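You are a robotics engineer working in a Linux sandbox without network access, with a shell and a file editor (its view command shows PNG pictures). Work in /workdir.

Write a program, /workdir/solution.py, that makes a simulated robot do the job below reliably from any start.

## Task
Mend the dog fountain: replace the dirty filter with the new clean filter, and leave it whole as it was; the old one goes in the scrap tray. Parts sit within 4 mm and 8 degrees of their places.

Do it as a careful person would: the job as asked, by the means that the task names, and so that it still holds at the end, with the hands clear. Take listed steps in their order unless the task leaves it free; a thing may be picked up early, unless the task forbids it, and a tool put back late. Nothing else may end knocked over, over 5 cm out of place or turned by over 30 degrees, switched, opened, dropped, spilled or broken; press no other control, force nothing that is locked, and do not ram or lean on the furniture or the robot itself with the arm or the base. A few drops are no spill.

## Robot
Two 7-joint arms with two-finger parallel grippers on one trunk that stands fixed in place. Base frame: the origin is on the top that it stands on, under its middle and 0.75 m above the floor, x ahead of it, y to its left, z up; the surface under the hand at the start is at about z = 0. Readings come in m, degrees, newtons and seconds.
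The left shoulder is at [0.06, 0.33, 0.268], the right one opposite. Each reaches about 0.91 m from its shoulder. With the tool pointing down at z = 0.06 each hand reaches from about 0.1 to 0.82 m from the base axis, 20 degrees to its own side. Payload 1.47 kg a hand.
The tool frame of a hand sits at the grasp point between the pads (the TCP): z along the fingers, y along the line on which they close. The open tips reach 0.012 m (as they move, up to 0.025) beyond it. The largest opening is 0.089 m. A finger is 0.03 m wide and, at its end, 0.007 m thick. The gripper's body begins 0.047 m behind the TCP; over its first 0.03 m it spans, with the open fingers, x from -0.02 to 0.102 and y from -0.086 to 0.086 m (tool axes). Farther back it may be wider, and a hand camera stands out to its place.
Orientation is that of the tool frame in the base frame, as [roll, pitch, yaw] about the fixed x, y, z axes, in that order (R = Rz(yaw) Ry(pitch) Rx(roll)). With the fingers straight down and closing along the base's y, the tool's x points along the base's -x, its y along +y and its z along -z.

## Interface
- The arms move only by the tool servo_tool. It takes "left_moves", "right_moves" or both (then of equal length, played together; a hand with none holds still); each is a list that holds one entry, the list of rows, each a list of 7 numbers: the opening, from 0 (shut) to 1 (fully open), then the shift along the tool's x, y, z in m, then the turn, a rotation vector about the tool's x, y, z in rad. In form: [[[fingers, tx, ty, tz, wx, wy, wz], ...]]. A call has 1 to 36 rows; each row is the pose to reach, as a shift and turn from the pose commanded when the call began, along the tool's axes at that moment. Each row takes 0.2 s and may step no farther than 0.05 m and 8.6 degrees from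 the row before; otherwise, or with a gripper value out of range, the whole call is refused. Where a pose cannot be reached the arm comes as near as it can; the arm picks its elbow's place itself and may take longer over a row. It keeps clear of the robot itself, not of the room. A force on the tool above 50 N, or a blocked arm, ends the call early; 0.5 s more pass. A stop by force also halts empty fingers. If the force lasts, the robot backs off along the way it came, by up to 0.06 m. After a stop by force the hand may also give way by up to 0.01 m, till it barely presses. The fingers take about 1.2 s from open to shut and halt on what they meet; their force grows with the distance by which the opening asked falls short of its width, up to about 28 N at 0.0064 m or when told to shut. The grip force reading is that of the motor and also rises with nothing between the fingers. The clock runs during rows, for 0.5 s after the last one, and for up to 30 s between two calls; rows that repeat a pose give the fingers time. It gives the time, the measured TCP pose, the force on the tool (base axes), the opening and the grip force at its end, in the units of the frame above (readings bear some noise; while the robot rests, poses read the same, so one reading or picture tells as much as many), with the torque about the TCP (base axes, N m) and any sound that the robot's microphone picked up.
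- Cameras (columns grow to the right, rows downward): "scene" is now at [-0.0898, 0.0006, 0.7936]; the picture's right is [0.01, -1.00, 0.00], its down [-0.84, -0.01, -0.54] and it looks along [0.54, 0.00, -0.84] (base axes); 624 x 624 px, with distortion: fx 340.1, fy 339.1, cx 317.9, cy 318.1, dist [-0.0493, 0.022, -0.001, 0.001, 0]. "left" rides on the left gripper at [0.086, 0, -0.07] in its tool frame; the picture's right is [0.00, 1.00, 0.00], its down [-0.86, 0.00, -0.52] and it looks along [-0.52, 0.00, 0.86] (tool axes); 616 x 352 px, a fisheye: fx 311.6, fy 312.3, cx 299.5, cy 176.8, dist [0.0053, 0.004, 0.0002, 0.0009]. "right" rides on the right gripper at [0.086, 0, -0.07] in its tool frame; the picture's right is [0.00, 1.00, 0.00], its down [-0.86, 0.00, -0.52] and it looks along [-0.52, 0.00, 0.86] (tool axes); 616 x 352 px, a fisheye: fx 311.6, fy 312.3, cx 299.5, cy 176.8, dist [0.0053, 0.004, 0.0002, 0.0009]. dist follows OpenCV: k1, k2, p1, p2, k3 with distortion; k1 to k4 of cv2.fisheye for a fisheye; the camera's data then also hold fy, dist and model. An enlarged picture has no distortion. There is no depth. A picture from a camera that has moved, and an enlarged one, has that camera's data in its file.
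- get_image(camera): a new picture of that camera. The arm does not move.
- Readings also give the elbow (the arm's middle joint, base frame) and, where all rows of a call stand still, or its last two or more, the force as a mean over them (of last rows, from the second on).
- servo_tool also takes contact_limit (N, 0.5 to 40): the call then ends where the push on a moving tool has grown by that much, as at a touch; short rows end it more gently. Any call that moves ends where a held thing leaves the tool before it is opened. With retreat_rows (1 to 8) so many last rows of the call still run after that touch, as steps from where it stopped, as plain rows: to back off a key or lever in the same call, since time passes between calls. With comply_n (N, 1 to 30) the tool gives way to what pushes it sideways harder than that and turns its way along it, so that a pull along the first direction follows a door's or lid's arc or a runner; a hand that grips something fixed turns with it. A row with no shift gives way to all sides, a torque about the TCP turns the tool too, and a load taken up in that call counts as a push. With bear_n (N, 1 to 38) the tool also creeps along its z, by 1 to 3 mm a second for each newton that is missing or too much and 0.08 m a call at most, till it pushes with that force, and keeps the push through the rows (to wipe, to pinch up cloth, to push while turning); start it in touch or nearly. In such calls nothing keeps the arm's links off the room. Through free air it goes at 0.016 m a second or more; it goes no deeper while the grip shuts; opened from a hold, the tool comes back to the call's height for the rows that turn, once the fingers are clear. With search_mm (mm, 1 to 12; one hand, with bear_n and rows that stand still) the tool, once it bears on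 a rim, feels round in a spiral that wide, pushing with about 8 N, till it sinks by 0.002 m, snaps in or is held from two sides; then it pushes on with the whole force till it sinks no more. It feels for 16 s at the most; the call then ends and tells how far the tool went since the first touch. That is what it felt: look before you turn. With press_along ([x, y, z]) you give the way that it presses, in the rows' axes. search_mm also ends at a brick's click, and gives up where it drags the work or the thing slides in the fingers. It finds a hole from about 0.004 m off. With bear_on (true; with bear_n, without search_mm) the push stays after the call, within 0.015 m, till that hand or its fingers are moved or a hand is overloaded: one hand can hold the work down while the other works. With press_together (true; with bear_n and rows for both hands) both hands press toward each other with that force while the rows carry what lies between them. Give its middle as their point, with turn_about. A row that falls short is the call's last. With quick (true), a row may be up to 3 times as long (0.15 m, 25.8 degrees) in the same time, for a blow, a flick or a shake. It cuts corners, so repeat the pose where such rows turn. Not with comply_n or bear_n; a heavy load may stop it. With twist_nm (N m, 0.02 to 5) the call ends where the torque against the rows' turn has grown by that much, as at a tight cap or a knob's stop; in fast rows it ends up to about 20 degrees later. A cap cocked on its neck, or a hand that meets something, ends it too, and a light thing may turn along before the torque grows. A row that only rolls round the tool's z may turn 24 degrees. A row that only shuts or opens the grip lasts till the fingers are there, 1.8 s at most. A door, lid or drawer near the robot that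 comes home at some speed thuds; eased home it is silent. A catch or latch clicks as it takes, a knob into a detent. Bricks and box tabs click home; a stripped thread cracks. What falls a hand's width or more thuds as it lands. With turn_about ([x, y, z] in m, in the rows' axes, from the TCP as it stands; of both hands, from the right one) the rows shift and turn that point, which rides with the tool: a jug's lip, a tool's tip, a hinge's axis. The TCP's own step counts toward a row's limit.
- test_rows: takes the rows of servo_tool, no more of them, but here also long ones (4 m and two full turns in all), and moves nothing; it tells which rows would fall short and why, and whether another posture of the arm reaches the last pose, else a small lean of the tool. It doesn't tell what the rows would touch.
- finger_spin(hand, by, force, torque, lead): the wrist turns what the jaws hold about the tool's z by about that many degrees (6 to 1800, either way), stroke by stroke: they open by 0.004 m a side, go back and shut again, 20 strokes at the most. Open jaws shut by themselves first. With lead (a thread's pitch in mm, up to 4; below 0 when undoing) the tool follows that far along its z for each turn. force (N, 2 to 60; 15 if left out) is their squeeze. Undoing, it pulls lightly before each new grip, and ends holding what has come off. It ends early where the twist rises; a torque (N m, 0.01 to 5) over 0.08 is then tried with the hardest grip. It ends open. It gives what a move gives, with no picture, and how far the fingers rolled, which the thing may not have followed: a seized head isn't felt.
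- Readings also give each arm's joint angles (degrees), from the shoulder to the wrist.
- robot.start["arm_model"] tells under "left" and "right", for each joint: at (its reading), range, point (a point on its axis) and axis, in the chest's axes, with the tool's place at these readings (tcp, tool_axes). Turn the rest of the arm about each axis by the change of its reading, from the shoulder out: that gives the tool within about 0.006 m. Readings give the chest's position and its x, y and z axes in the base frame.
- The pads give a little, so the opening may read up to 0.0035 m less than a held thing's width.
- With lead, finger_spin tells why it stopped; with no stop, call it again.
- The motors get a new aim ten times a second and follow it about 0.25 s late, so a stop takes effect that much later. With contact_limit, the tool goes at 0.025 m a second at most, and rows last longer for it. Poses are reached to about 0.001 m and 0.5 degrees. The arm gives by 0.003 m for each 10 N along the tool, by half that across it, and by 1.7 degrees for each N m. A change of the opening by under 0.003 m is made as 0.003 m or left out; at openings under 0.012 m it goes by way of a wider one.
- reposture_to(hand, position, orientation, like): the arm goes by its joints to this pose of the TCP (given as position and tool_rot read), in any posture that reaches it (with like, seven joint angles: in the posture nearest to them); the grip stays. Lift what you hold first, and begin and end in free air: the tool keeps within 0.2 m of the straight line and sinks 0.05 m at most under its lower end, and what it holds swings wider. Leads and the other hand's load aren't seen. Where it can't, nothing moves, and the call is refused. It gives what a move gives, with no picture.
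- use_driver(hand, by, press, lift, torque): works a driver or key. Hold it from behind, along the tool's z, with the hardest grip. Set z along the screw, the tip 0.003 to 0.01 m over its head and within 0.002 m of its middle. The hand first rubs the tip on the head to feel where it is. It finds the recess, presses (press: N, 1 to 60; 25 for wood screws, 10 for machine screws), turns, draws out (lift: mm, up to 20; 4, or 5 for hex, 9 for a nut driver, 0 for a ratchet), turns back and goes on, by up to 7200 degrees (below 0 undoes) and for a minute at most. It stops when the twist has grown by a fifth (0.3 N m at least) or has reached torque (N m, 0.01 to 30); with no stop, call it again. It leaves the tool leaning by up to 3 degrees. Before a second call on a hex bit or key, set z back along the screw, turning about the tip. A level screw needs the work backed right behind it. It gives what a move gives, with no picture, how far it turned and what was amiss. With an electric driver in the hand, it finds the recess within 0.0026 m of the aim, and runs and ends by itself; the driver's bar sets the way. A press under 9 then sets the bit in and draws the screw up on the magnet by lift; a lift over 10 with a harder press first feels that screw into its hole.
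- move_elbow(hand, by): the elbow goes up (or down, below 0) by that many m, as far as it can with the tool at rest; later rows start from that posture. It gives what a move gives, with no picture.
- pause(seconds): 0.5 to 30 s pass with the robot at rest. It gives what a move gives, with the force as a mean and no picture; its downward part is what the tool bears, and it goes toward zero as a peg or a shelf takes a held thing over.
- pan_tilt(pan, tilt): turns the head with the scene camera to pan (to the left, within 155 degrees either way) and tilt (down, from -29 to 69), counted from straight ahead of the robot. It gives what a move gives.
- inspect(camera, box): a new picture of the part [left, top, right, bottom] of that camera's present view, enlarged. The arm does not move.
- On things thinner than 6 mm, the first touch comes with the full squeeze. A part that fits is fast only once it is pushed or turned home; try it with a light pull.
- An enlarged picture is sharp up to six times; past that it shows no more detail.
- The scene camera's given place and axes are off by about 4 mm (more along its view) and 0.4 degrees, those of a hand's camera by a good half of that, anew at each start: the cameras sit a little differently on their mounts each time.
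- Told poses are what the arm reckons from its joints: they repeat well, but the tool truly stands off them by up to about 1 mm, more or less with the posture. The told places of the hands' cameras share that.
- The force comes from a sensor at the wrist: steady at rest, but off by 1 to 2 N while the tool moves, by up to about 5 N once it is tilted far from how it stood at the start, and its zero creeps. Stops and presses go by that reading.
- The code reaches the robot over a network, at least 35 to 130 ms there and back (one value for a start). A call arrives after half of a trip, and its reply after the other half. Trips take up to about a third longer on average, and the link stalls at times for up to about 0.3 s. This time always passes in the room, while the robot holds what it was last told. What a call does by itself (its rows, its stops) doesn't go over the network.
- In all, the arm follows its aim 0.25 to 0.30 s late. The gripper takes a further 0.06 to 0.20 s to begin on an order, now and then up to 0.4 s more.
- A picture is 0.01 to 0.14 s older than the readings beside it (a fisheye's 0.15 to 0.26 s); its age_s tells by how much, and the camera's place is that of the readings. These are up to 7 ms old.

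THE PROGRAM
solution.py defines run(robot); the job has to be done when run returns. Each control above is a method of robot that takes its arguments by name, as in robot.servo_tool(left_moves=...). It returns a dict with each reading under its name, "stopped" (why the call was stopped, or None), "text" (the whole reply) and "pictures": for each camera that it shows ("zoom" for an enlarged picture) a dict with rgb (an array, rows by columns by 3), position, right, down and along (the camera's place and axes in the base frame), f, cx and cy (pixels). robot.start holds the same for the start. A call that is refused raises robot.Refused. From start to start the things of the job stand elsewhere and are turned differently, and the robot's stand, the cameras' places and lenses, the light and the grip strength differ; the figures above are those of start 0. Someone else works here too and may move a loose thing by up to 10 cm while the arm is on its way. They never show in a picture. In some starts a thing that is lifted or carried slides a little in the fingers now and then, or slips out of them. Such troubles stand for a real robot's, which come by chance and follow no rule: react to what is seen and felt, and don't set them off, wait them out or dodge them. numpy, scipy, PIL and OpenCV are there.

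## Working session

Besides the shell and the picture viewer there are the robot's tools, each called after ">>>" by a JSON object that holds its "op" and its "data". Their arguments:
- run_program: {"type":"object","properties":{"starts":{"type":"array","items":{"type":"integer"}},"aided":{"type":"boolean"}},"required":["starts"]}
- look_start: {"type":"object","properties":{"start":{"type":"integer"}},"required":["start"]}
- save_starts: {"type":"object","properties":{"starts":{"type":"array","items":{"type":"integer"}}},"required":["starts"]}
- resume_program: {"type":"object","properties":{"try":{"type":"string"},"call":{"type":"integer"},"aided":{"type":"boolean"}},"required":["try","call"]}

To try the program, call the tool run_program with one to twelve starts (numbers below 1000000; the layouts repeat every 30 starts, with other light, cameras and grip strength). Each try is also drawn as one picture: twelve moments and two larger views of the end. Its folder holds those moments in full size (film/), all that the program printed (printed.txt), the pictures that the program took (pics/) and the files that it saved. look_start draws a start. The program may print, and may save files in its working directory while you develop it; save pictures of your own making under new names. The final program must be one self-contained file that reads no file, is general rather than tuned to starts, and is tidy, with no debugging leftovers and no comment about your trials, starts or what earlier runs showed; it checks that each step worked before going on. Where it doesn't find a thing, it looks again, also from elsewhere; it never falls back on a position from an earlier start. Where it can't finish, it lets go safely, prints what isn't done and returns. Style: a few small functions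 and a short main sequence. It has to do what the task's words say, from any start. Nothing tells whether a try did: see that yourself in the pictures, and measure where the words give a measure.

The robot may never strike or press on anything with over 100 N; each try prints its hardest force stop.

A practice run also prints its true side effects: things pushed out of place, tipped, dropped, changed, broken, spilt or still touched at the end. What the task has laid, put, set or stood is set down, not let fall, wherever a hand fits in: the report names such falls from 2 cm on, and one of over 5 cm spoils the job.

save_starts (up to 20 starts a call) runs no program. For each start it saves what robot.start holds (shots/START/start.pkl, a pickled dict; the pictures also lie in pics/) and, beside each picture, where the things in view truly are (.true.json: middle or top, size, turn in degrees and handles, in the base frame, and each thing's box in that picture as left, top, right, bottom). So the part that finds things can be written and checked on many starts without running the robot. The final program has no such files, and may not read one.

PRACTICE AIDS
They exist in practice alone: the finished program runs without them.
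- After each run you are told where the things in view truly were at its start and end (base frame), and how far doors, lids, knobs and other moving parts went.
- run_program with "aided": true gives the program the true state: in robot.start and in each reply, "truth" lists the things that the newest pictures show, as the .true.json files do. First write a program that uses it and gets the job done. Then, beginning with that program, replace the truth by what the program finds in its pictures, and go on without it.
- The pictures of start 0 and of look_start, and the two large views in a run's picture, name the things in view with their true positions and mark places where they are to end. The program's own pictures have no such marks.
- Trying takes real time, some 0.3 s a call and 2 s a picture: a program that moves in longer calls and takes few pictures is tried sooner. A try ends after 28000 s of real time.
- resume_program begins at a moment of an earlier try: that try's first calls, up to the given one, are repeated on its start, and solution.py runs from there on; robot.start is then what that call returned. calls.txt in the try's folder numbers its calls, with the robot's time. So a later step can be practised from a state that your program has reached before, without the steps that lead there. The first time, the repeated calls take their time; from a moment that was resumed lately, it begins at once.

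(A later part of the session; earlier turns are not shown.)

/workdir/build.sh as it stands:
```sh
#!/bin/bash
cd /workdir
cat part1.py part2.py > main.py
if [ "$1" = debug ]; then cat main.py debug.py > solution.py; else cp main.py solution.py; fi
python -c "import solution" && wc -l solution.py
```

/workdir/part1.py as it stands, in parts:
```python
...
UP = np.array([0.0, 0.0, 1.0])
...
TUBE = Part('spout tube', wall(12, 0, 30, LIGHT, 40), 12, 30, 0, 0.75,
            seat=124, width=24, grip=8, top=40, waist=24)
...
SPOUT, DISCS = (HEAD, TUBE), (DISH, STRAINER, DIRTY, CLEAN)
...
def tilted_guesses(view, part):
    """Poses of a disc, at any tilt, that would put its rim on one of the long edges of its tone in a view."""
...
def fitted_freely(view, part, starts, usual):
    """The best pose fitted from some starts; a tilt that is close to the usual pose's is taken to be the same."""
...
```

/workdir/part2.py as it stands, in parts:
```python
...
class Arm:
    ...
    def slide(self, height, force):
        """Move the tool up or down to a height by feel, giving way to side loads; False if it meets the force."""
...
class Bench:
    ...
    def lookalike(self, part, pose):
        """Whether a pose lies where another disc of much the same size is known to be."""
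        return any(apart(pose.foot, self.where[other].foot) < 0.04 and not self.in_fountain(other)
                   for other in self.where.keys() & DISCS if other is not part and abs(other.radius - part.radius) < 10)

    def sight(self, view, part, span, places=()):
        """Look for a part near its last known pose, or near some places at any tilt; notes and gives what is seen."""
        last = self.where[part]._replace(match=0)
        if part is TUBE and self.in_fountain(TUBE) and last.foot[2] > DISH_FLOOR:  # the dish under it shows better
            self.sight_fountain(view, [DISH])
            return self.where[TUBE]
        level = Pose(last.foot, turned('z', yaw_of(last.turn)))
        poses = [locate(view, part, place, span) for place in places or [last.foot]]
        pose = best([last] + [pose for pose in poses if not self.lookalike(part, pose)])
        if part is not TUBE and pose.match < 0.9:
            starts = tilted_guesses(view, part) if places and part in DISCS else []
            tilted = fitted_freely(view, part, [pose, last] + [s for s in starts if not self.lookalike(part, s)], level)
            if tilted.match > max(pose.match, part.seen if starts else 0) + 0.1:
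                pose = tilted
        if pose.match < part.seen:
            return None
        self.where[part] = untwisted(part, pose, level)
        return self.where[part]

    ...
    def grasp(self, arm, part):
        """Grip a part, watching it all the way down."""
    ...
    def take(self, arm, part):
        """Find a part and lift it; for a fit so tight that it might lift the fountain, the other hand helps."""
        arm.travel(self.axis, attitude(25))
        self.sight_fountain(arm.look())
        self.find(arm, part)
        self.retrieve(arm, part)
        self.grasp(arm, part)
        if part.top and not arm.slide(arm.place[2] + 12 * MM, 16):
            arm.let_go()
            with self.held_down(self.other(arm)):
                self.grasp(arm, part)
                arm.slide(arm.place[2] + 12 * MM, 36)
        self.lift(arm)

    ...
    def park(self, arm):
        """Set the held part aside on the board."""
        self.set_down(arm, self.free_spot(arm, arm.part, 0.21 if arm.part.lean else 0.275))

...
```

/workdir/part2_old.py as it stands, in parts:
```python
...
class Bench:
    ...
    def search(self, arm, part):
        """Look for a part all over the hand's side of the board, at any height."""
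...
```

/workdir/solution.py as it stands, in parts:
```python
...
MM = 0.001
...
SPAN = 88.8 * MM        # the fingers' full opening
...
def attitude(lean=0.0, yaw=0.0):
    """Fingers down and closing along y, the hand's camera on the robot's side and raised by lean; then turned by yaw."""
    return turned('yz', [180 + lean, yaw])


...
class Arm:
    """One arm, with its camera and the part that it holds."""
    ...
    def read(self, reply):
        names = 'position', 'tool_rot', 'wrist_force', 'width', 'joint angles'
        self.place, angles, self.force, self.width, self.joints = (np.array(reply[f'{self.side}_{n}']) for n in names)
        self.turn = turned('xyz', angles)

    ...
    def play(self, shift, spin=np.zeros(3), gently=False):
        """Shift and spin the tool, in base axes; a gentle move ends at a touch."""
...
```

View /workdir/pics/v.png

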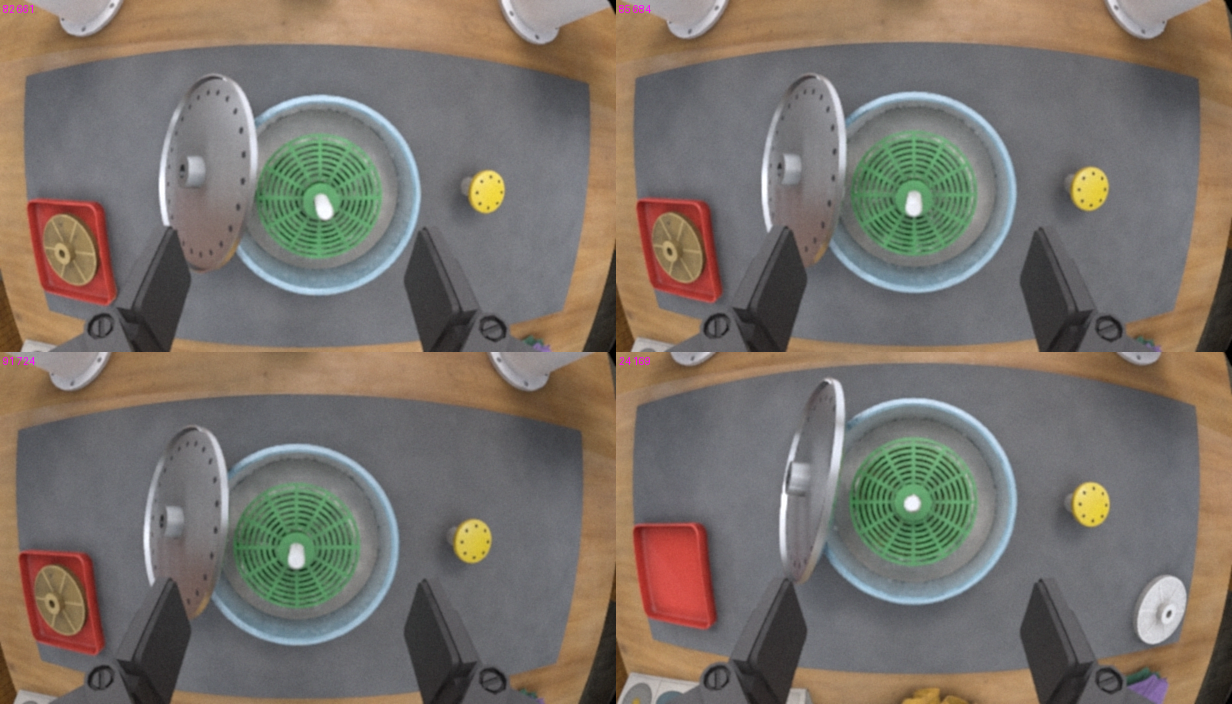

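```bash
cd /workdir && awk '$1>=126 && $1<=140' runs/044_start42/trace.txt | cut -c1-420; grep -A12 "MOVE right drinking dish park" runs/044_start42/debug.txt | cut -c1-150; echo; grep -H "limit at" runs/*/trace.txt | cut -c1-170; grep -h "force stops [1-9]\|hardest" runs/*/printed.txt | head
```

```text
127 147.7 r [335.6 102.2 165.3] [-180.0, 0.1, 179.8] F [-0.2, -0.2, 0.2] w 0.052 J [48, 12, 10, 113, -3, 55, -120] G 
128 148.5 r [335.6 102.2 165.3] [180.0, 0.1, -179.7] F [-0.5, -0.2, 0.2] w 0.052 J [48, 12, 10, 113, -3, 55, -121] G 
130 151.1 r [335.7 100.8 135.9] [-179.9, 0.1, 179.8] F [-0.3, -0.4, 0.1] w 0.052 J [48, 14, 10, 115, -3, 51, -120] G 
131 151.9 r [335.7 100.9 136. ] [-180.0, 0.1, 179.8] F [-0.4, -0.2, -0.2] w 0.052 J [48, 14, 10, 115, -3, 51, -120] G 
133 153.4 r [332.8 100.3 134.1] [-179.6, -0.8, -179.7] F [-4.3, -2.6, 0.0] w 0.032 J [48, 14, 10, 115, -3, 51, -121]  ['stopped in row 1 (right hand): the force on the tool passed its limit at 50 N (the readings are from after the']
134 154.2 r [332.6 100.  134.9] [-179.7, -0.5, -179.8] F [-2.7, -0.8, -2.0] w 0.032 J [48, 14, 10, 116, -3, 51, -121]  
135 154.9 r [332.6  99.8 136.1] [-179.8, -0.5, -179.8] F [-3.2, -0.6, -2.2] w 0.032 J [48, 14, 10, 115, -3, 51, -121]  
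136 155.7 r [332.7 100.  138.2] [-179.9, -0.4, -179.9] F [-2.7, -0.9, -1.9] w 0.032 J [48, 14, 10, 116, -3, 51, -121]  
137 158.5 r [333.8 100.3 177.6] [-179.9, -0.2, -179.9] F [-0.3, -0.3, -1.8] w 0.032 J [47, 11, 11, 112, -2, 57, -121] G 
138 159.3 r [333.6 100.3 178. ] [-179.9, -0.2, -179.9] F [-0.1, -0.4, -1.4] w 0.032 J [47, 11, 11, 112, -2, 57, -121]  
139 160.1 r [333.8 100.2 180.5] [-179.9, -0.2, -179.9] F [-0.3, -0.3, -1.5] w 0.032 J [47, 10, 11, 112, -2, 58, -121]  
140 160.9 r [332.5 100.  180.6] [-179.9, -0.2, -179.9] F [-0.5, -0.5, -1.6] w 0.032 J [47, 10, 11, 112, -2, 58, -121]  
[110 126s] MOVE right drinking dish park
[118 137s]   axis #15 [336.  101.2] [('drin', '1.00', '104.3')] [0.336, 0.1, 0.077]
[121 139s]   sight drinking dish #16 [336.3 101.1 103.9] yaw 0 tilt 0.0 m 1.00 err [ 0.3  1.1 -0.1] tt 0
[126 145s]   sight drinking dish #17 [335.8 101.6 104.3] yaw 0 tilt 0.0 m 0.92 err [-0.2  1.6  0.3] tt 0
[129 148s]   sight drinking dish #18 [335.5 101.3 104.3] yaw 0 tilt 0.0 m 0.90 err [-0.5  1.3  0.3] tt 0
[132 152s]   sight drinking dish #19 [335.7 101.2 104.5] yaw -0 tilt 0.0 m 0.82 err [-0.3  1.2  0.5] tt 0
[133 153s]   ! r [332.8 100.3 134.1] ['stopped in row 1 (right hand): the force on the tool passed its limit at 50 N (the readings are from after the'
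[145 165s]   slide r 185.6 14 True [332.9 100.4 186.8] load [ 0.4  0.  -1.8] foot 157.2
[145 165s]   spot [ 253.  -108.8    6. ]
[147 167s] TROUBLE the drinking dish is not in the fingers
[147 167s] INJECTED DROP drinking dish [299.5   7.8 200.5]
[158 181s]   axis #20 [335.  101.6] [('drin', '0.26', '105.7'), ('bowl', '0.81', '6.2')] [0.335, 0.1, 0.077]
[162 184s]   sight drinking dish #21 [299.3 -19.1  71.1] yaw -2 tilt 42.9 m 1.00 err [-0.1  2.3  0.4] tt 43

runs/016_start6/trace.txt:159 199.9 l [335.1   0.9 167.1] [179.9, 0.1, 180.0] F [0.2, 0.3, 0.4] w 0.0241  ['stopped in row 1 (right hand): the force on the tool passed it
runs/016_start6/trace.txt:948 1042.0 l [330.1   0.6 201.8] [-179.1, 0.6, -179.9] F [0.1, 0.8, 1.5] w 0.0  ['heard: snap', 'stopped in row 1 (left hand): the force on the 
runs/024_start37/trace.txt:538 635.0 r [335.1   6.2 137.2] [178.6, 0.3, -179.8] F [1.4, 12.9, -2.8] w 0.0317  ['stopped in row 1 (right hand): the force on the tool passe
runs/024_start41/trace.txt:624 742.5 r [336.6  -1.4 135.9] [179.6, 0.4, -180.0] F [1.3, 4.9, 0.1] w 0.0312  ['stopped in row 1 (right hand): the force on the tool passed 
runs/044_start42/trace.txt:133 153.4 r [332.8 100.3 134.1] [-179.6, -0.8, -179.7] F [-4.3, -2.6, 0.0] w 0.032 J [48, 14, 10, 115, -3, 51, -121]  ['stopped in row 1 (right
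95.3 r [0.4379, -0.3587, 0.1322] [179.9, -0.5, 180.0] F [-2.1, -1.0, -13.6] T [0.04, -0.07, -0.01] w 0.0119 gf 27.6 stopped in row 4 (right hand): the force on the tool passed its limit at 53 N (the reading ['stops so far: 1, the hardest at 53 N']
(0, 0) 10.1s [338.3  -0.1 190.2] [179.1, -0.7, 179.9] [0.1 0.7 1.6] | stopped in row 3 (left hand): it sank and bears again, or is held from two sides; the commanded pose is now the measured one | ["left joints allow a turn about the tool's z of: [40.0, -300.0]", 'the left tool went since the first touch: [0.0022, -0.0002, -0.0043]', 'stops so far: 1, the hardest at 50 N']
(1.5, 0) 8.4s [339.5   0.7 190.3] [-180.0, -0.9, 179.0] [ 0.9 -0.2  0.3] | stopped in row 3 (left hand): it sank and bears again, or is held from two sides; the commanded pose is now the measured one | ["left joints allow a turn about the tool's z of: [40.0, -300.0]", 'the left tool went since the first touch: [0.0016, 0.0007, -0.003]', 'stops so far: 1, the hardest at 50 N']
(0, -1.5) 10.7s [333.6   0.6 190.1] [-179.9, 1.0, 179.5] [0.7 0.3 0.9] | stopped in row 3 (left hand): it sank and bears again, or is held from two sides; the commanded pose is now the measured one | ["left joints allow a turn about the tool's z of: [50.0, -300.0]", 'the left tool went since the first touch: [-0.0023, 0.0021, -0.0066]', 'stops so far: 1, the hardest at 50 N']
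(-2, 0) 11.4s [331.2   0.1 189.8] [179.3, 1.1, 179.8] [0.7 1.4 0.9] | stopped in row 3 (left hand): it sank and bears again, or is held from two sides; the commanded pose is now the measured one | ["left joints allow a turn about the tool's z of: [50.0, -300.0]", 'the left tool went since the first touch: [-0.002, 0.0006, -0.0045]', 'stops so far: 1, the hardest at 50 N']
(0, 2.5) 10.2s [335.4   0.3 189.7] [179.5, 1.4, 178.0] [1.2 0.3 1.2] | stopped in row 3 (left hand): it sank and bears again, or is held from two sides; the commanded pose is now the measured one | ["left joints allow a turn about the tool's z of: [40.0, -300.0]", 'the left tool went since the first touch: [-0.0003, -0.003, -0.0078]', 'stops so far: 1, the hardest at 50 N']
(2.5, -2.5) 12.0s [336.2   0.8 189.8] [-179.9, 1.3, 177.4] [ 0.9 -0.3  1.1] | stopped in row 3 (left hand): it sank and bears again, or is held from two sides; the commanded pose is now the measured one | ["left joints allow a turn about the tool's z of: [40.0, -300.0]", 'the left tool went since the first touch: [-0.0016, 0.0024, -0.0051]', 'stops so far: 1, the hardest at 50 N']
stops so far: 1, the hardest at 50 N
0 5 ['.', '.', '.', '.', '.'] ['stops so far: 1, the hardest at 176 N'] -67.0 -89.0 [0.338, -0.004, 0.077]
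7.5 5 ['.', '.', '.', '.', '.'] ['stops so far: 1, the hardest at 176 N'] -67.0 -89.0 [0.338, -0.003, 0.077]
```

```bash
cd /workdir && ./build.sh && cat >> solution.py <<'E'

def run(robot):
    import re, time
    np.set_printoptions(linewidth=200, suppress=True, precision=1)
    rng = np.random.default_rng(1)
    a = Arm(robot, 'right'); a.opening = 0.052
    home = np.array([0.336, 0.100, 0.136]); stats = {}
    def call(rows):
        r = robot.servo_tool(right_moves=[[[o / SPAN, *a.turn.inv().apply(np.array(s, float) * MM).tolist(), 0, 0, 0] for o, s in rows]]); a.read(r); return r
    for k in range(240):
        if k % 8 == 0:
            t = {t['name']: t for t in robot.get_image(camera='right')['truth']}['drinking dish']; home[:2] = t['centre'][:2]
        off = np.array([rng.uniform(-1, 1), rng.choice([-1, 1]) * rng.uniform(0.5, 2), 0])
        a.opening = 0.052; a.play(home + off * MM - a.place, (attitude() * a.turn.inv()).as_rotvec())
        mode = 'AB'[k % 2]; before = a.place
        if mode == 'A': r = call([(0, [0, 0, 0])] * 5 + [(0, [0, 0, z]) for z in (0.5, 1, 1.5, 2, 2.5, 3, 3, 3)])
        else: r = call([(0, [0, 0, z]) for z in (1, 2, 3, 4, 5, 5)])
        s = stats.setdefault(mode, [0, 0]); s[0] += 1
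        if r['stopped']: s[1] += 1; print(k, mode, off, (a.place - before) * 1000, a.force, r['stopped'][:85])
        call([(0.052, [0, 0, 0])])
    print(stats)
E
```

```text
892 solution.py
```

>>> {"op": "resume_program", "data": {"try": "runs/044_start42", "call": 132, "aided": true}}

```text
start 42: the program ran to its end; ended at 1367 s after 750 calls; force stops 1, the hardest at 50 N; side effects: none; picture: runs/045_start42/film.png
truly, at the start (base frame, m): clean filter middle [0.349, 0.361, 0.019], turned 155.0 degrees; drinking dish middle [0.336, 0.1, 0.114], turned -90.0 degrees; spout tube middle [0.336, 0.1, 0.144], turned -90.0 degrees; spout head middle [0.336, 0.1, 0.166], turned -90.0 degrees; fountain scrap top [0.436, -0.26, 0.01], turned -90.0 degrees; dog fountain middle [0.336, 0.1, 0.077], turned -90.0 degrees; grey work board middle [0.366, 0.1, 0.003], turned -90.0 degrees; scrap tray middle [0.436, -0.26, 0.019], turned -90.0 degrees
truly, at the end (base frame, m): clean filter middle [0.348, 0.358, 0.019], turned 155.0 degrees; drinking dish middle [0.329, 0.085, 0.114], turned 68.0 degrees; spout tube middle [0.456, 0.257, 0.026], turned -90.0 degrees; spout head middle [0.456, 0.257, 0.048], turned -90.0 degrees; fountain scrap top [0.435, -0.263, 0.01], turned -90.0 degrees; dog fountain middle [0.33, 0.085, 0.077], turned -86.0 degrees; grey work board middle [0.365, 0.097, 0.003], turned -90.0 degrees; yellow t-shirt middle [0.692, 0.091, 0.032], its own corners (two of the hem, then the upper outer ends) [[0.771, 0.095, 0.001], [0.699, 0.087, 0.001], [0.643, 0.189, 0.001], [0.747, 0.014, 0.001]], the middle of its top edge [0.608, 0.113, 0.005], 21% lying open; scrap tray middle [0.435, -0.263, 0.019], turned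 -90.0 degrees; folded purple t-shirt middle [0.715, 0.445, 0.031], turned 91.0 degrees; folded green t-shirt middle [0.705, 0.44, 0.01], turned 89.0 degrees
62 A [0.5 1.1 0. ] [-3.9 -3.1 -2.3] [-5.2 -3.1  0.5] stopped in row 8 (right hand): the force on the tool passed its limit at 50 N (the re
{'A': [120, 1], 'B': [120, 0]}
```

```bash
cd /workdir && python - <<'E'
import re,glob,collections
S=collections.defaultdict(list)
for f in sorted(glob.glob('runs/03[89]*/debug.txt')+glob.glob('runs/04[04]*/debug.txt')+glob.glob('runs/02[5-7]*/debug.txt')):
    L=open(f).read().split('\n')
    for k,l in enumerate(L[1:],1):
        m=re.search(r'sight (\w+ \w+) #\d+ \[(.*?)\] yaw.*tilt ([\d.]+) m ([\d.]+)',l)
        if m and 'axis' in L[k-1]:
            z=float(m[2].split()[2]); S[m[1], 'high' if z>45 else 'low'].append((float(m[4]),f[5:16]))
for k,v in sorted(S.items()): print(k,len(v),sorted(v)[:7])
E
```

```text
('clean filter', 'high') 23 [(0.68, '044_start54'), (0.69, '044_start30'), (0.72, '040_start42'), (0.72, '040_start50'), (0.72, '040_start51'), (0.73, '027_start30'), (0.73, '027_start40')]
('clean filter', 'low') 59 [(0.88, '044_start35'), (0.91, '027_start35'), (0.91, '044_start35'), (0.92, '027_start34'), (0.93, '039_start35'), (0.93, '040_start51'), (0.93, '040_start53')]
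('dirty filter', 'high') 27 [(0.78, '040_start47'), (0.8, '027_start40'), (0.81, '040_start49'), (0.81, '044_start30'), (0.81, '044_start35'), (0.82, '027_start30'), (0.82, '027_start33')]
('dirty filter', 'low') 4 [(0.9, '044_start38'), (0.91, '039_start35'), (0.92, '044_start33'), (0.96, '044_start42')]
('drinking dish', 'high') 62 [(0.51, '044_start54'), (0.51, '044_start54'), (0.52, '044_start54'), (0.55, '044_start54'), (0.65, '044_start54'), (0.85, '027_start34'), (0.86, '040_start53')]
('drinking dish', 'low') 32 [(0.78, '044_start42'), (0.96, '040_start42'), (1.0, '027_start30'), (1.0, '027_start33'), (1.0, '027_start34'), (1.0, '027_start35'), (1.0, '027_start38')]
('hair strainer', 'high') 53 [(0.53, '040_start47'), (0.54, '027_start39'), (0.54, '040_start42'), (0.54, '040_start44'), (0.54, '044_start38'), (0.55, '027_start35'), (0.55, '040_start43')]
('hair strainer', 'low') 32 [(0.63, '044_start30'), (0.72, '044_start30'), (0.72, '044_start30'), (0.81, '039_start38'), (0.81, '040_start50'), (0.81, '040_start51'), (0.81, '044_start42')]
('scrap tray', 'low') 34 [(1.0, '027_start30'), (1.0, '027_start33'), (1.0, '027_start34'), (1.0, '027_start35'), (1.0, '027_start36'), (1.0, '027_start38'), (1.0, '027_start39')]
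('spout head', 'high') 55 [(0.98, '027_start35'), (0.98, '040_start50'), (0.98, '044_start35'), (1.0, '027_start30'), (1.0, '027_start30'), (1.0, '027_start33'), (1.0, '027_start33')]
('spout head', 'low') 23 [(0.98, '027_start34'), (0.98, '027_start38'), (0.98, '040_start53'), (0.98, '044_start42'), (1.0, '027_start30'), (1.0, '027_start33'), (1.0, '027_start35')]
('spout tube', 'high') 61 [(0.0, '027_start33'), (0.0, '027_start33'), (0.0, '027_start33'), (0.0, '027_start33'), (0.0, '027_start33'), (0.0, '027_start34'), (0.0, '027_start34')]
('spout tube', 'low') 11 [(0.93, '027_start39'), (0.95, '027_start39'), (1.0, '027_start33'), (1.0, '027_start34'), (1.0, '027_start35'), (1.0, '039_start35'), (1.0, '039_start35')]
```

```bash
cd /workdir && python - <<'E'
import re,glob
v=[]
for f in sorted(glob.glob('runs/03[89]*/debug.txt')+glob.glob('runs/04[04]*/debug.txt')+glob.glob('runs/02[4-7]*/debug.txt')):
    t=open(f).read()
    m=re.search(r'MOVE right hair strainer park.*?sight hair strainer.*? m ([\d.]+)',t,re.S)
    if m: v.append(float(m[1]))
print(sorted(v))
def sub(s, old, new):
    assert s.count(old) == 1, old
    return s.replace(old, new)
s=open('part2.py').read()
s=sub(s,'''        if part is not TUBE and pose.match < 0.9:
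            starts = tilted_guesses(view, part) if places and part in DISCS else []
            tilted = fitted_freely(view, part, [pose, last] + [s for s in starts if not self.lookalike(part, s)], level)
            if tilted.match > max(pose.match, part.seen if starts else 0) + 0.1:
                pose = tilted
        if pose.match < part.seen:
            return None
''','''        searching = bool(places) and part in DISCS  # among so many poses, one may match fairly well by chance
        if part is not TUBE and pose.match < 0.9:
            starts = [start for start in tilted_guesses(view, part) if not self.lookalike(part, start)] if searching else []
            tilted = fitted_freely(view, part, [pose, last] + starts, level)
            pose = tilted if tilted.match > pose.match + 0.1 else pose
        if pose.match < part.seen + 0.16 * searching:
            return None
''')
s=sub(s,'''        self.grasp(arm, part)
        if part.top and not arm.slide(arm.place[2] + 12 * MM, 16):
''','''        self.grasp(arm, part)
        if part in DISCS:
            arm.play(UP * 4 * MM)  # off its seat at once, so that the grip does not jam it there
        elif not arm.slide(arm.place[2] + 12 * MM, 16):
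''')
open('part2.py','w').write(s)
E
sed -i 's/^DISH = Part(.drinking dish., dots(24, 80, 2.6, 4.5, 5), 97, 5, 15, seat/DISH = Part('"'drinking dish'"', dots(24, 80, 2.6, 4.5, 5), 97, 5, 15, seat/' part1.py; ./build.sh debug; awk 'length>120{print FILENAME": "FNR": "length}' part1.py part2.py
```

```text
[0.65, 0.65, 0.66, 0.66, 0.66, 0.66, 0.66, 0.66, 0.66, 0.66, 0.66, 0.66, 0.66, 0.66, 0.66, 0.66, 0.67, 0.67, 0.67, 0.67, 0.67, 0.67, 0.67, 0.67, 0.67, 0.67, 0.67, 0.67, 0.68, 0.68, 0.68, 0.77]
968 solution.py
part1.py: 126: 121
part1.py: 217: 122
part2.py: 6: 121
part2.py: 250: 124
part2.py: 273: 122
part2.py: 274: 122
part2.py: 279: 122
part2.py: 397: 121
part2.py: 494: 121
```

```bash
cd /workdir && cat build.sh && cat -n part1.py
```

```text
#!/bin/bash
cd /workdir
cat part1.py part2.py > main.py
if [ "$1" = debug ]; then cat main.py debug.py > solution.py; else cp main.py solution.py; fi
python -c "import solution" && wc -l solution.py
     1	"""Replace the filter of a dog fountain.
     2	
     3	The spout, the dish and the strainer come off the fountain's stem and wait on the board, the dirty filter
     4	goes in the scrap tray, and everything goes back on the stem over the clean filter. Every part is found by
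     5	fitting a model of its edges to the pictures, and is threaded and pushed home by feel.
     6	"""
     7	from collections import namedtuple
     8	from contextlib import contextmanager, suppress
     9	from dataclasses import dataclass, replace
    10	from functools import cache
    11	from itertools import product
    12	
    13	import cv2
    14	import numpy as np
    15	from scipy import ndimage
    16	from scipy.optimize import least_squares
    17	from scipy.spatial.transform import Rotation as Rot
    18	
    19	MM = 0.001
    20	UP = np.array([0.0, 0.0, 1.0])
    21	LEVEL = np.array([1.0, 1.0, 0.0])
    22	
    23	BOARD = 6 * MM          # top of the work board
    24	STEM_TOP = 148 * MM     # the fountain's stem, over which the parts are threaded
    25	TRAVEL = 230 * MM       # a hand at this height clears the whole fountain
    26	FINGER = 25.3 * MM      # from the TCP to the shut fingertips
    27	SPAN = 88.8 * MM        # the fingers' full opening
    28	GIVE = 0.15 * MM        # how far a hand is moved for each newton of unwanted load
    29	
    30	
    31	class Trouble(Exception):
    32	    """A step did not work."""
    33	
    34	
    35	def turned(axis, degrees):
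    36	    return Rot.from_euler(axis, degrees, degrees=True)
    37	
    38	
    39	# ---------------------------------------------------------------------------------------------- the parts
    40	
    41	# Colour tones, as weights of red, green and blue.
    42	LIGHT, GREEN, YELLOW, WARM = np.array([[0.33, 0.34, 0.33], [-0.5, 1, -0.5], [0.5, 0.5, -1], [2, 0, -2]])
    43	
    44	
    45	def round_about(count, phase=0.0):
    46	    """Cosines and sines of count evenly spread directions."""
    47	    angles = (np.arange(count) + phase) * 2 * np.pi / count
    48	    return zip(np.cos(angles), np.sin(angles))
    49	
    50	
    51	def wall(radius, low, top, tone, count, x=0.0, y=0.0):
    52	    """Edge points of a round wall: x, y, low and top in mm, the outward normal, and the tone that rises inward."""
    53	    return [[x + radius * c, y + radius * s, low, top, c, s, *tone] for c, s in round_about(count, 0.5)]
    54	
    55	
    56	def dots(count, orbit, radius, low, top):
    57	    """Edge points of a ring of dark dots."""
    58	    return [edge for c, s in round_about(count) for edge in wall(radius, low, top, -LIGHT, 6, orbit * c, orbit * s)]
    59	
    60	
    61	def spokes(count, radii, half, top, tone):
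    62	    """Edge points on both sides of radial bars."""
    63	    return [[r * c - side * half * s, r * s + side * half * c, top, top, -side * s, side * c, *tone]
    64	            for c, s in round_about(count) for r in radii for side in (-1, 1)]
    65	
    66	
    67	def square(half, low, top, tone):
    68	    """Edge points of a square wall."""
    69	    return [[half * c - along * s, half * s + along * c, low, top, c, s, *tone]
    70	            for c, s in round_about(4) for along in np.linspace(-0.8, 0.8, 12) * half]
    71	
    72	
    73	def filter_edges(tone):
    74	    return wall(55.4, 0, 12.5, tone, 72) + wall(6.5, 26, 26, -LIGHT, 24) + spokes(6, (30, 38, 46), 1.7, 12.5, LIGHT)
    75	
    76	
    77	@dataclass(frozen=True, eq=False)
    78	class Part:
    79	    """What a part looks like and how it is handled; mm, degrees and newtons."""
    80	    name: str
    81	    edges: list
    82	    radius: float
    83	    face: float         # height of its main outline over its foot
    84	    period: float       # the turn after which it looks the same
    85	    seen: float = 0.45  # the share of its edges that a picture has to bear out
    86	    seat: float = 6     # height of its foot when it is in its place
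    87	    width: float = 32   # where it is gripped
    88	    grip: float = 0     # height of the fingertips over its foot
    89	    lean: float = 0     # of the hand; a lean lets the stem pass the palm
    90	    top: float = 0      # for a push fit, the height of the face on which it is pressed home
    91	    waist: float = 0    # the height at which it is pinched when it has toppled
    92	    tilt: float = 0     # for the look of a toppled part, how it lies
    93	
    94	
    95	HEAD = Part('spout head', dots(8, 18.1, 1.73, 22.9, 23.3) + wall(24.6, 13.3, 20, YELLOW, 12), 25, 22, 45, 0.7,
    96	            seat=154.5, width=50, grip=1, top=23, waist=16.5)
    97	TUBE = Part('spout tube', wall(12, 0, 30, LIGHT, 40), 12, 30, 0, 0.75,
    98	            seat=124, width=24, grip=8, top=40, waist=24)
    99	DISH = Part('drinking dish', dots(24, 80, 2.6, 4.5, 5), 97, 5, 15, seat=104, grip=6, waist=17)
   100	STRAINER = Part('hair strainer', wall(59.7, 0, 4, GREEN, 72) + wall(6.5, 20, 20, -LIGHT, 24)
   101	                + spokes(12, (44.5, 55.5), 1, 4, GREEN), 60, 4, 30, 0.4, seat=82, grip=10, lean=25, waist=19)
   102	DIRTY = Part('dirty filter', filter_edges(YELLOW), 55, 12.5, 60, 0.4, seat=56, grip=17.8, lean=25, waist=27)
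   103	CLEAN = Part('clean filter', filter_edges(LIGHT), 55, 12.5, 60, seat=56, grip=17.8, lean=25, waist=27)
   104	BOWL = Part('bowl', wall(91.9, 97.5, 97.5, LIGHT, 96), 92, 97.5, 0)
   105	TRAY = Part('scrap tray', square(75, 8, 25, -GREEN), 106, 25, 90)
   106	SPOUT, DISCS = (HEAD, TUBE), (DISH, STRAINER, DIRTY, CLEAN)
   107	
   108	TUBE_LENGTH = (HEAD.seat - TUBE.seat) * MM  # what the tube adds below the head
   109	TRAY_FLOOR = 4 * MM
   110	DISH_FLOOR = 107 * MM
   111	
   112	
   113	def lying(part, tilt, steps):
   114	    """The outline from above of a part made of round steps (radius, low, top, tone) that lies with its top to -x."""
   115	    skin = np.array([[radius * c, radius * s, z, *tone] for radius, low, top, tone in steps
   116	                     for z in np.linspace(low, top, 60) for c, s in round_about(180)])
   117	    skin[:, :3] = turned('y', -tilt).apply(skin[:, :3])
   118	    shadow = np.zeros((500, 500), np.uint8)
   119	    for cells in np.split(np.rint(skin[:, :2] * 4 + 250).astype(np.int32), len(steps)):
   120	        cv2.fillConvexPoly(shadow, cv2.convexHull(cells), 1)
   121	    rim = (cv2.findContours(shadow, cv2.RETR_EXTERNAL, cv2.CHAIN_APPROX_NONE)[0][0][::6, 0] - 250) / 4
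   122	    edges = []
   123	    for place, (dx, dy) in zip(rim[1::2], rim[2::2] - rim[:-2:2]):
   124	        gaps = np.linalg.norm(skin[:, :2] - place, axis=1)
   125	        near = skin[gaps < gaps.min() + 0.4]
   126	        edges.append([*place, near[:, 2].min(), near[:, 2].max(), *np.array([-dy, dx]) / np.hypot(dx, dy), *near[0, 3:]])
   127	    return replace(part, edges=edges, radius=np.hypot(*rim.T).max(), face=np.mean(edges, axis=0)[3],
   128	                   period=360 * bool(tilt % 180), seat=-skin[:, 2].min(), tilt=tilt)
   129	
   130	
   131	@cache
   132	def fallen_looks(part, on_steel):
   133	    """The ways in which the tube, or the head with or without it, comes to lie after a fall."""
   134	    white = WARM if on_steel else LIGHT
   135	    if part is TUBE:
   136	        return [lying(TUBE, tilt, [(12, 0, 30, white), (6, 30, 40, white)]) for tilt in (0, 90)]
   137	    head = [(12, 0, 13.3, YELLOW), (24.6, 13.3, 20, YELLOW), (21, 20, 23, YELLOW)]
   138	    return [lying(HEAD, tilt, head) for tilt in (38, 90, 180)] + [lying(HEAD, 73, head + [(12, -30.5, 0, white)])]
   139	
   140	
   141	# ------------------------------------------------------------------------------------------------- seeing
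   142	
   143	# foot: the middle of a part's underside; turn: its rotation; match: the share of its edges that a picture bears out.
   144	Pose = namedtuple('Pose', 'foot turn match', defaults=[0.0])
   145	
   146	
   147	class View:
   148	    """A picture and the camera that took it, corrected by a shift and a turn."""
   149	
   150	    def __init__(self, picture, shift=0.0, turn=Rot.identity()):
   151	        self.lens, self.rgb = picture, picture['rgb'].astype(np.float32)
   152	        self.eye = picture['position'] + shift
   153	        self.axes = turn.apply([picture['right'], picture['down'], picture['along']])
   154	
   155	    def pixels(self, points):
   156	        """Where points of the base frame lie in the picture."""
   157	        lens, k = self.lens, self.lens['dist']
   158	        x, y, z = np.moveaxis((points - self.eye) @ self.axes.T, -1, 0)
   159	        off_axis = np.hypot(x, y) + 1e-12
   160	        angle = np.arctan2(off_axis, z)
   161	        if lens['model'] == 'fisheye':
   162	            x, y = np.array([x, y]) * angle * np.polyval([*k[::-1], 1], angle ** 2) / off_axis
   163	        else:
   164	            x, y = np.array([x, y]) * np.tan(np.minimum(angle, 1.1)) / off_axis
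   165	            rr = x * x + y * y
   166	            scale = np.polyval([k[4], k[1], k[0], 1], rr) + 2 * (k[2] * y + k[3] * x)
   167	            x, y = x * scale + k[3] * rr, y * scale + k[2] * rr
   168	        return np.stack([lens['f'] * x + lens['cx'], lens['fy'] * y + lens['cy']], -1)
   169	
   170	    def colours(self, pixels):
   171	        """The colours at a 2-d array of pixel places, NaN outside the picture."""
   172	        return cv2.remap(self.rgb, pixels.astype(np.float32), None, cv2.INTER_LINEAR, borderValue=(np.nan,) * 3)
   173	
   174	
   175	def yaw_of(turn):
   176	    return turn.as_euler('xyz', degrees=True)[2]
   177	
   178	
   179	def tilt_of(turn):
   180	    return np.degrees(np.arccos(np.clip(turn.apply(UP)[2], -1, 1)))
   181	
   182	
   183	def apart(place, other):
   184	    """The level distance between places."""
   185	    return np.linalg.norm((place - other) * LEVEL, axis=-1)
   186	
   187	
   188	def best(poses):
   189	    return max(poses, key=lambda pose: pose.match)
   190	
   191	
   192	def guesses(view, part, near, span, slope=Rot.identity()):
   193	    """The three poses within span of near, on a level or sloping plane, at which the main outline matches best."""
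   194	    edges = np.array([edge for edge in part.edges if part.tilt or abs(edge[3] - part.face) < 4])
   195	    step = float(np.clip(part.radius / 35, 1, 1.5))
   196	    size, border = 2 * int(span / MM / step) + 1, int(part.radius / step) + 2
   197	    line = (np.arange(size + 2 * border) - size // 2 - border) * step * MM
   198	    feet = near + np.stack(np.meshgrid(line, line, 0.0, indexing='ij'), -1)[:, :, 0] @ slope.as_matrix().T
   199	    image = cv2.GaussianBlur(view.colours(view.pixels(feet + slope.apply(UP) * part.face * MM)), None, 0.9)
   200	    tones, tone_of = np.unique(edges[:, 6:], axis=0, return_inverse=True)
   201	    slopes = np.array([np.gradient(image @ tone) / (image.mean(-1) + 30) for tone in tones], np.float32)
   202	    slopes = np.nan_to_num(slopes / (np.linalg.norm(slopes, axis=1, keepdims=True) + 0.02))
   203	    yaws = np.linspace(-0.5, 0.5, int(np.radians(part.period) * part.radius / step / 2) + 2)[1:] * part.period
   204	    scores = np.zeros((len(yaws), size, size), np.float32)
   205	    for score, yaw in zip(scores, yaws):
   206	        spin = turned('z', yaw).as_matrix()[:2, :2].T
   207	        cells = np.rint(edges[:, :2] @ spin / step).astype(int) + border
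   208	        for (i, j), (nx, ny), tone in zip(cells, (edges[:, 4:6] @ spin).tolist(), tone_of.ravel()):
   209	            score -= nx * slopes[tone, 0, i:i + size, j:j + size] + ny * slopes[tone, 1, i:i + size, j:j + size]
   210	    top = scores.max(0)
   211	    peaks = np.argwhere(top == ndimage.maximum_filter(top, 7))
   212	    peaks = peaks[np.argsort(-top[tuple(peaks.T)])[:3]]
   213	    return [Pose(feet[i + border, j + border], slope * turned('z', yaws[scores[:, i, j].argmax()])) for i, j in peaks]
   214	
   215	
   216	def circles(rays, radius):
   217	    """The middles, from the eye, and the upward normals of the two circles of that radius that a cone of rays touches."""
   218	    terms = (rays[:, :, None] * rays[:, None])[:, *np.triu_indices(3)]
   219	    cone = np.linalg.svd(terms, full_matrices=False)[2][-1][[[0, 1, 2], [1, 3, 4], [2, 4, 5]]] * (1 + np.eye(3))
   220	    (low, mid, high), axes = np.linalg.eigh(cone * -np.sign(np.linalg.det(cone)))
   221	    if low < 0 < mid:
   222	        along, across = axes.T[[0, 2]] * np.sqrt(np.array([[mid - low], [high - mid]]) / (high - low))
   223	        for aside in (across, -across):
   224	            middle, normal = (high * along + low * aside) * radius / np.sqrt(-low * high), along + aside
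   225	            yield middle * -np.sign(middle[2]), normal * np.sign(normal[2])
   226	
   227	
   228	def tilted_guesses(view, part):
   229	    """Poses of a disc, at any tilt, that would put its rim on one of the long edges of its tone in a view."""
   230	    line = np.linspace(-1.5, 1.5, 800)
   231	    rays = np.stack(np.meshgrid(line, line, -1.0), -1)[:, :, 0]
   232	    image = cv2.GaussianBlur(np.nan_to_num(view.colours(view.pixels(view.eye + rays))) @ part.edges[0][6:], None, 2.5)
   233	    edges = cv2.Canny(*np.array(np.gradient(image * 100)[::-1], np.int16), 70, 175, L2gradient=True)
   234	    arcs = [rays[tuple(contour[start:start + length, 0].T[::-1])]
   235	            for contour in cv2.findContours(edges, cv2.RETR_LIST, cv2.CHAIN_APPROX_NONE)[0]
   236	            for length in (120, 240, 480) for start in range(0, len(contour) - length, length // 4)]
   237	    return [guesses(view, part, view.eye + middle - normal * part.face * MM, 0.01, Rot.align_vectors(normal, UP)[0])[0]
   238	            for arc in arcs for middle, normal in circles(arc, part.radius * MM) if 0 < view.eye[2] + middle[2] < 0.18]
   239	
   240	
   241	def edge_offsets(view, pixels, normals, tones, reach):
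   242	    """How many pixels along each normal the edge of that tone lies, and how clear it is (0 to 1)."""
   243	    along = np.arange(-reach - 1.5, reach + 1.6, 0.5)
   244	    colours = view.colours(pixels[:, None] + along[:, None] * normals[:, None])
   245	    level = np.einsum('nsc,nc->ns', colours, tones)
   246	    fall = np.nan_to_num((level[:, :-4] - level[:, 4:]) / (colours.mean((1, 2))[:, None] + 30))
   247	    along = along[2:-2]
   248	    at = 1 + np.argmax((np.cbrt(fall) * (1 - 0.3 * (along / reach) ** 2))[:, 1:-1], axis=1)
   249	    before, peak, after = (fall[np.arange(len(at)), at + k] for k in (-1, 0, 1))
   250	    between = np.clip((after - before) / np.maximum(2 * peak - before - after, 1e-6), -2, 2)
   251	    return along[at] + 0.25 * between, np.clip(peak / 0.04 - 0.3, 0, 1)
   252	
   253	
   254	def refined(view, part, pose, free, reach):
   255	    """One round of fitting a pose to the edges that lie within reach pixels of it."""
   256	    edges = np.array(part.edges)
   257	    axes = np.eye(6)[['xyzXYZ'.index(name) for name in free]]
   258	    eye = pose.turn.inv().apply(view.eye - pose.foot) / MM
   259	    facing = ((eye[:2] - edges[:, :2]) * edges[:, 4:6]).sum(1) > 0
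   260	    points = np.c_[edges[:, :2], np.where(facing, edges[:, 2], edges[:, 3])] * MM
   261	
   262	    def changed(change):
   263	        shift, spin = np.split(change @ axes, 2)
   264	        return pose.foot + shift * MM, Rot.from_rotvec(spin, degrees=True) * pose.turn
   265	
   266	    def gaps(change):
   267	        foot, turn = changed(change)
   268	        return ((view.pixels(foot + turn.apply(points)) - pixels) * normals).sum(1) - offsets
   269	
   270	    pixels = view.pixels(pose.foot + pose.turn.apply(points))
   271	    tangents = view.pixels(pose.foot + pose.turn.apply(points + np.cross(UP, edges[:, 4:7] * LEVEL) * 1e-5)) - pixels
   272	    normals = tangents[:, ::-1] * [-1, 1] / np.linalg.norm(tangents, axis=1, keepdims=True)
   273	    offsets, clear = edge_offsets(view, pixels, normals, edges[:, 6:], reach)
   274	    change = least_squares(lambda change: np.r_[clear * gaps(change), 0.05 * change], np.zeros(len(free)),
   275	                           loss='cauchy', f_scale=reach / 6, max_nfev=12).x
   276	    return Pose(*changed(change), np.mean(clear * (abs(gaps(change)) < 0.9)))
   277	
   278	
   279	def fitted(view, part, pose, free='xyzZ'):
   280	    """The pose fitted to the part's edges; free names the shifts (x, y, z) and turns (X, Y, Z) that may change."""
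   281	    for reach in (5, 3, 2, 1.5):
   282	        pose = refined(view, part, pose, free, reach)
   283	    return pose
   284	
   285	
   286	def locate(view, part, near, span, free='xyzZ'):
   287	    """The best pose of a part that stands within span of near."""
   288	    return best(fitted(view, part, guess, free) for guess in guesses(view, part, near, span))
   289	
   290	
   291	def locate_fallen(views, part, floor, span):
   292	    """The pose that all views bear out best, of a small part that lies any way up within span of a point of a floor."""
   293	    poses = []
   294	    for look, view in product(fallen_looks(part, bool(floor[2] > 0.1)), views):
   295	        foot, turn, _ = pose = locate(view, look, floor + UP * look.seat * MM, span, 'xyZ')
   296	        match = np.mean([refined(other, look, pose, 'xy', 1.5).match for other in views])
   297	        poses.append(Pose(foot, turn * turned('y', -look.tilt), match))
   298	    return best(poses)
   299	
   300	
   301	def untwisted(part, pose, last):
   302	    """Of the poses in which a part looks the same, the one that is turned least from the last."""
   303	    twist = yaw_of(last.turn.inv() * pose.turn)
   304	    twist = part.period * round(twist / part.period) if part.period else twist
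   305	    return pose._replace(turn=pose.turn * turned('z', -twist))
   306	
   307	
   308	def fitted_freely(view, part, starts, usual):
   309	    """The best pose fitted from some starts; a tilt that is close to the usual pose's is taken to be the same."""
   310	    found = untwisted(part, best(fitted(view, part, start, 'xyzXYZ') for start in starts), usual)
   311	    change = found.turn * usual.turn.inv()
   312	    if tilt_of(change) > 2:
   313	        return found
   314	    return fitted(view, part, Pose(found.foot, turned('z', yaw_of(change)) * usual.turn))
   315	
   316	
   317	def in_fingers(view, part, pose):
   318	    """The pose of a held part, which may have slid, twisted or swung a little from the given one."""
   319	    pivot = pose.foot + pose.turn.apply(UP) * (part.grip + 7) * MM
   320	    swings = [turned('y', angle) for angle in (0, -5, 5, -11, 11)]
   321	    starts = [Pose(pivot + swing.apply(pose.foot - pivot) - UP * slide * MM, swing * pose.turn)
   322	              for slide in (0, 3, 7) for swing in swings]
   323	    starts += [guesses(view, part, pose.foot - UP * slide * MM, 0.008)[0] for slide in range(0, 12, 2)]
   324	    return fitted_freely(view, part, starts, pose)
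```

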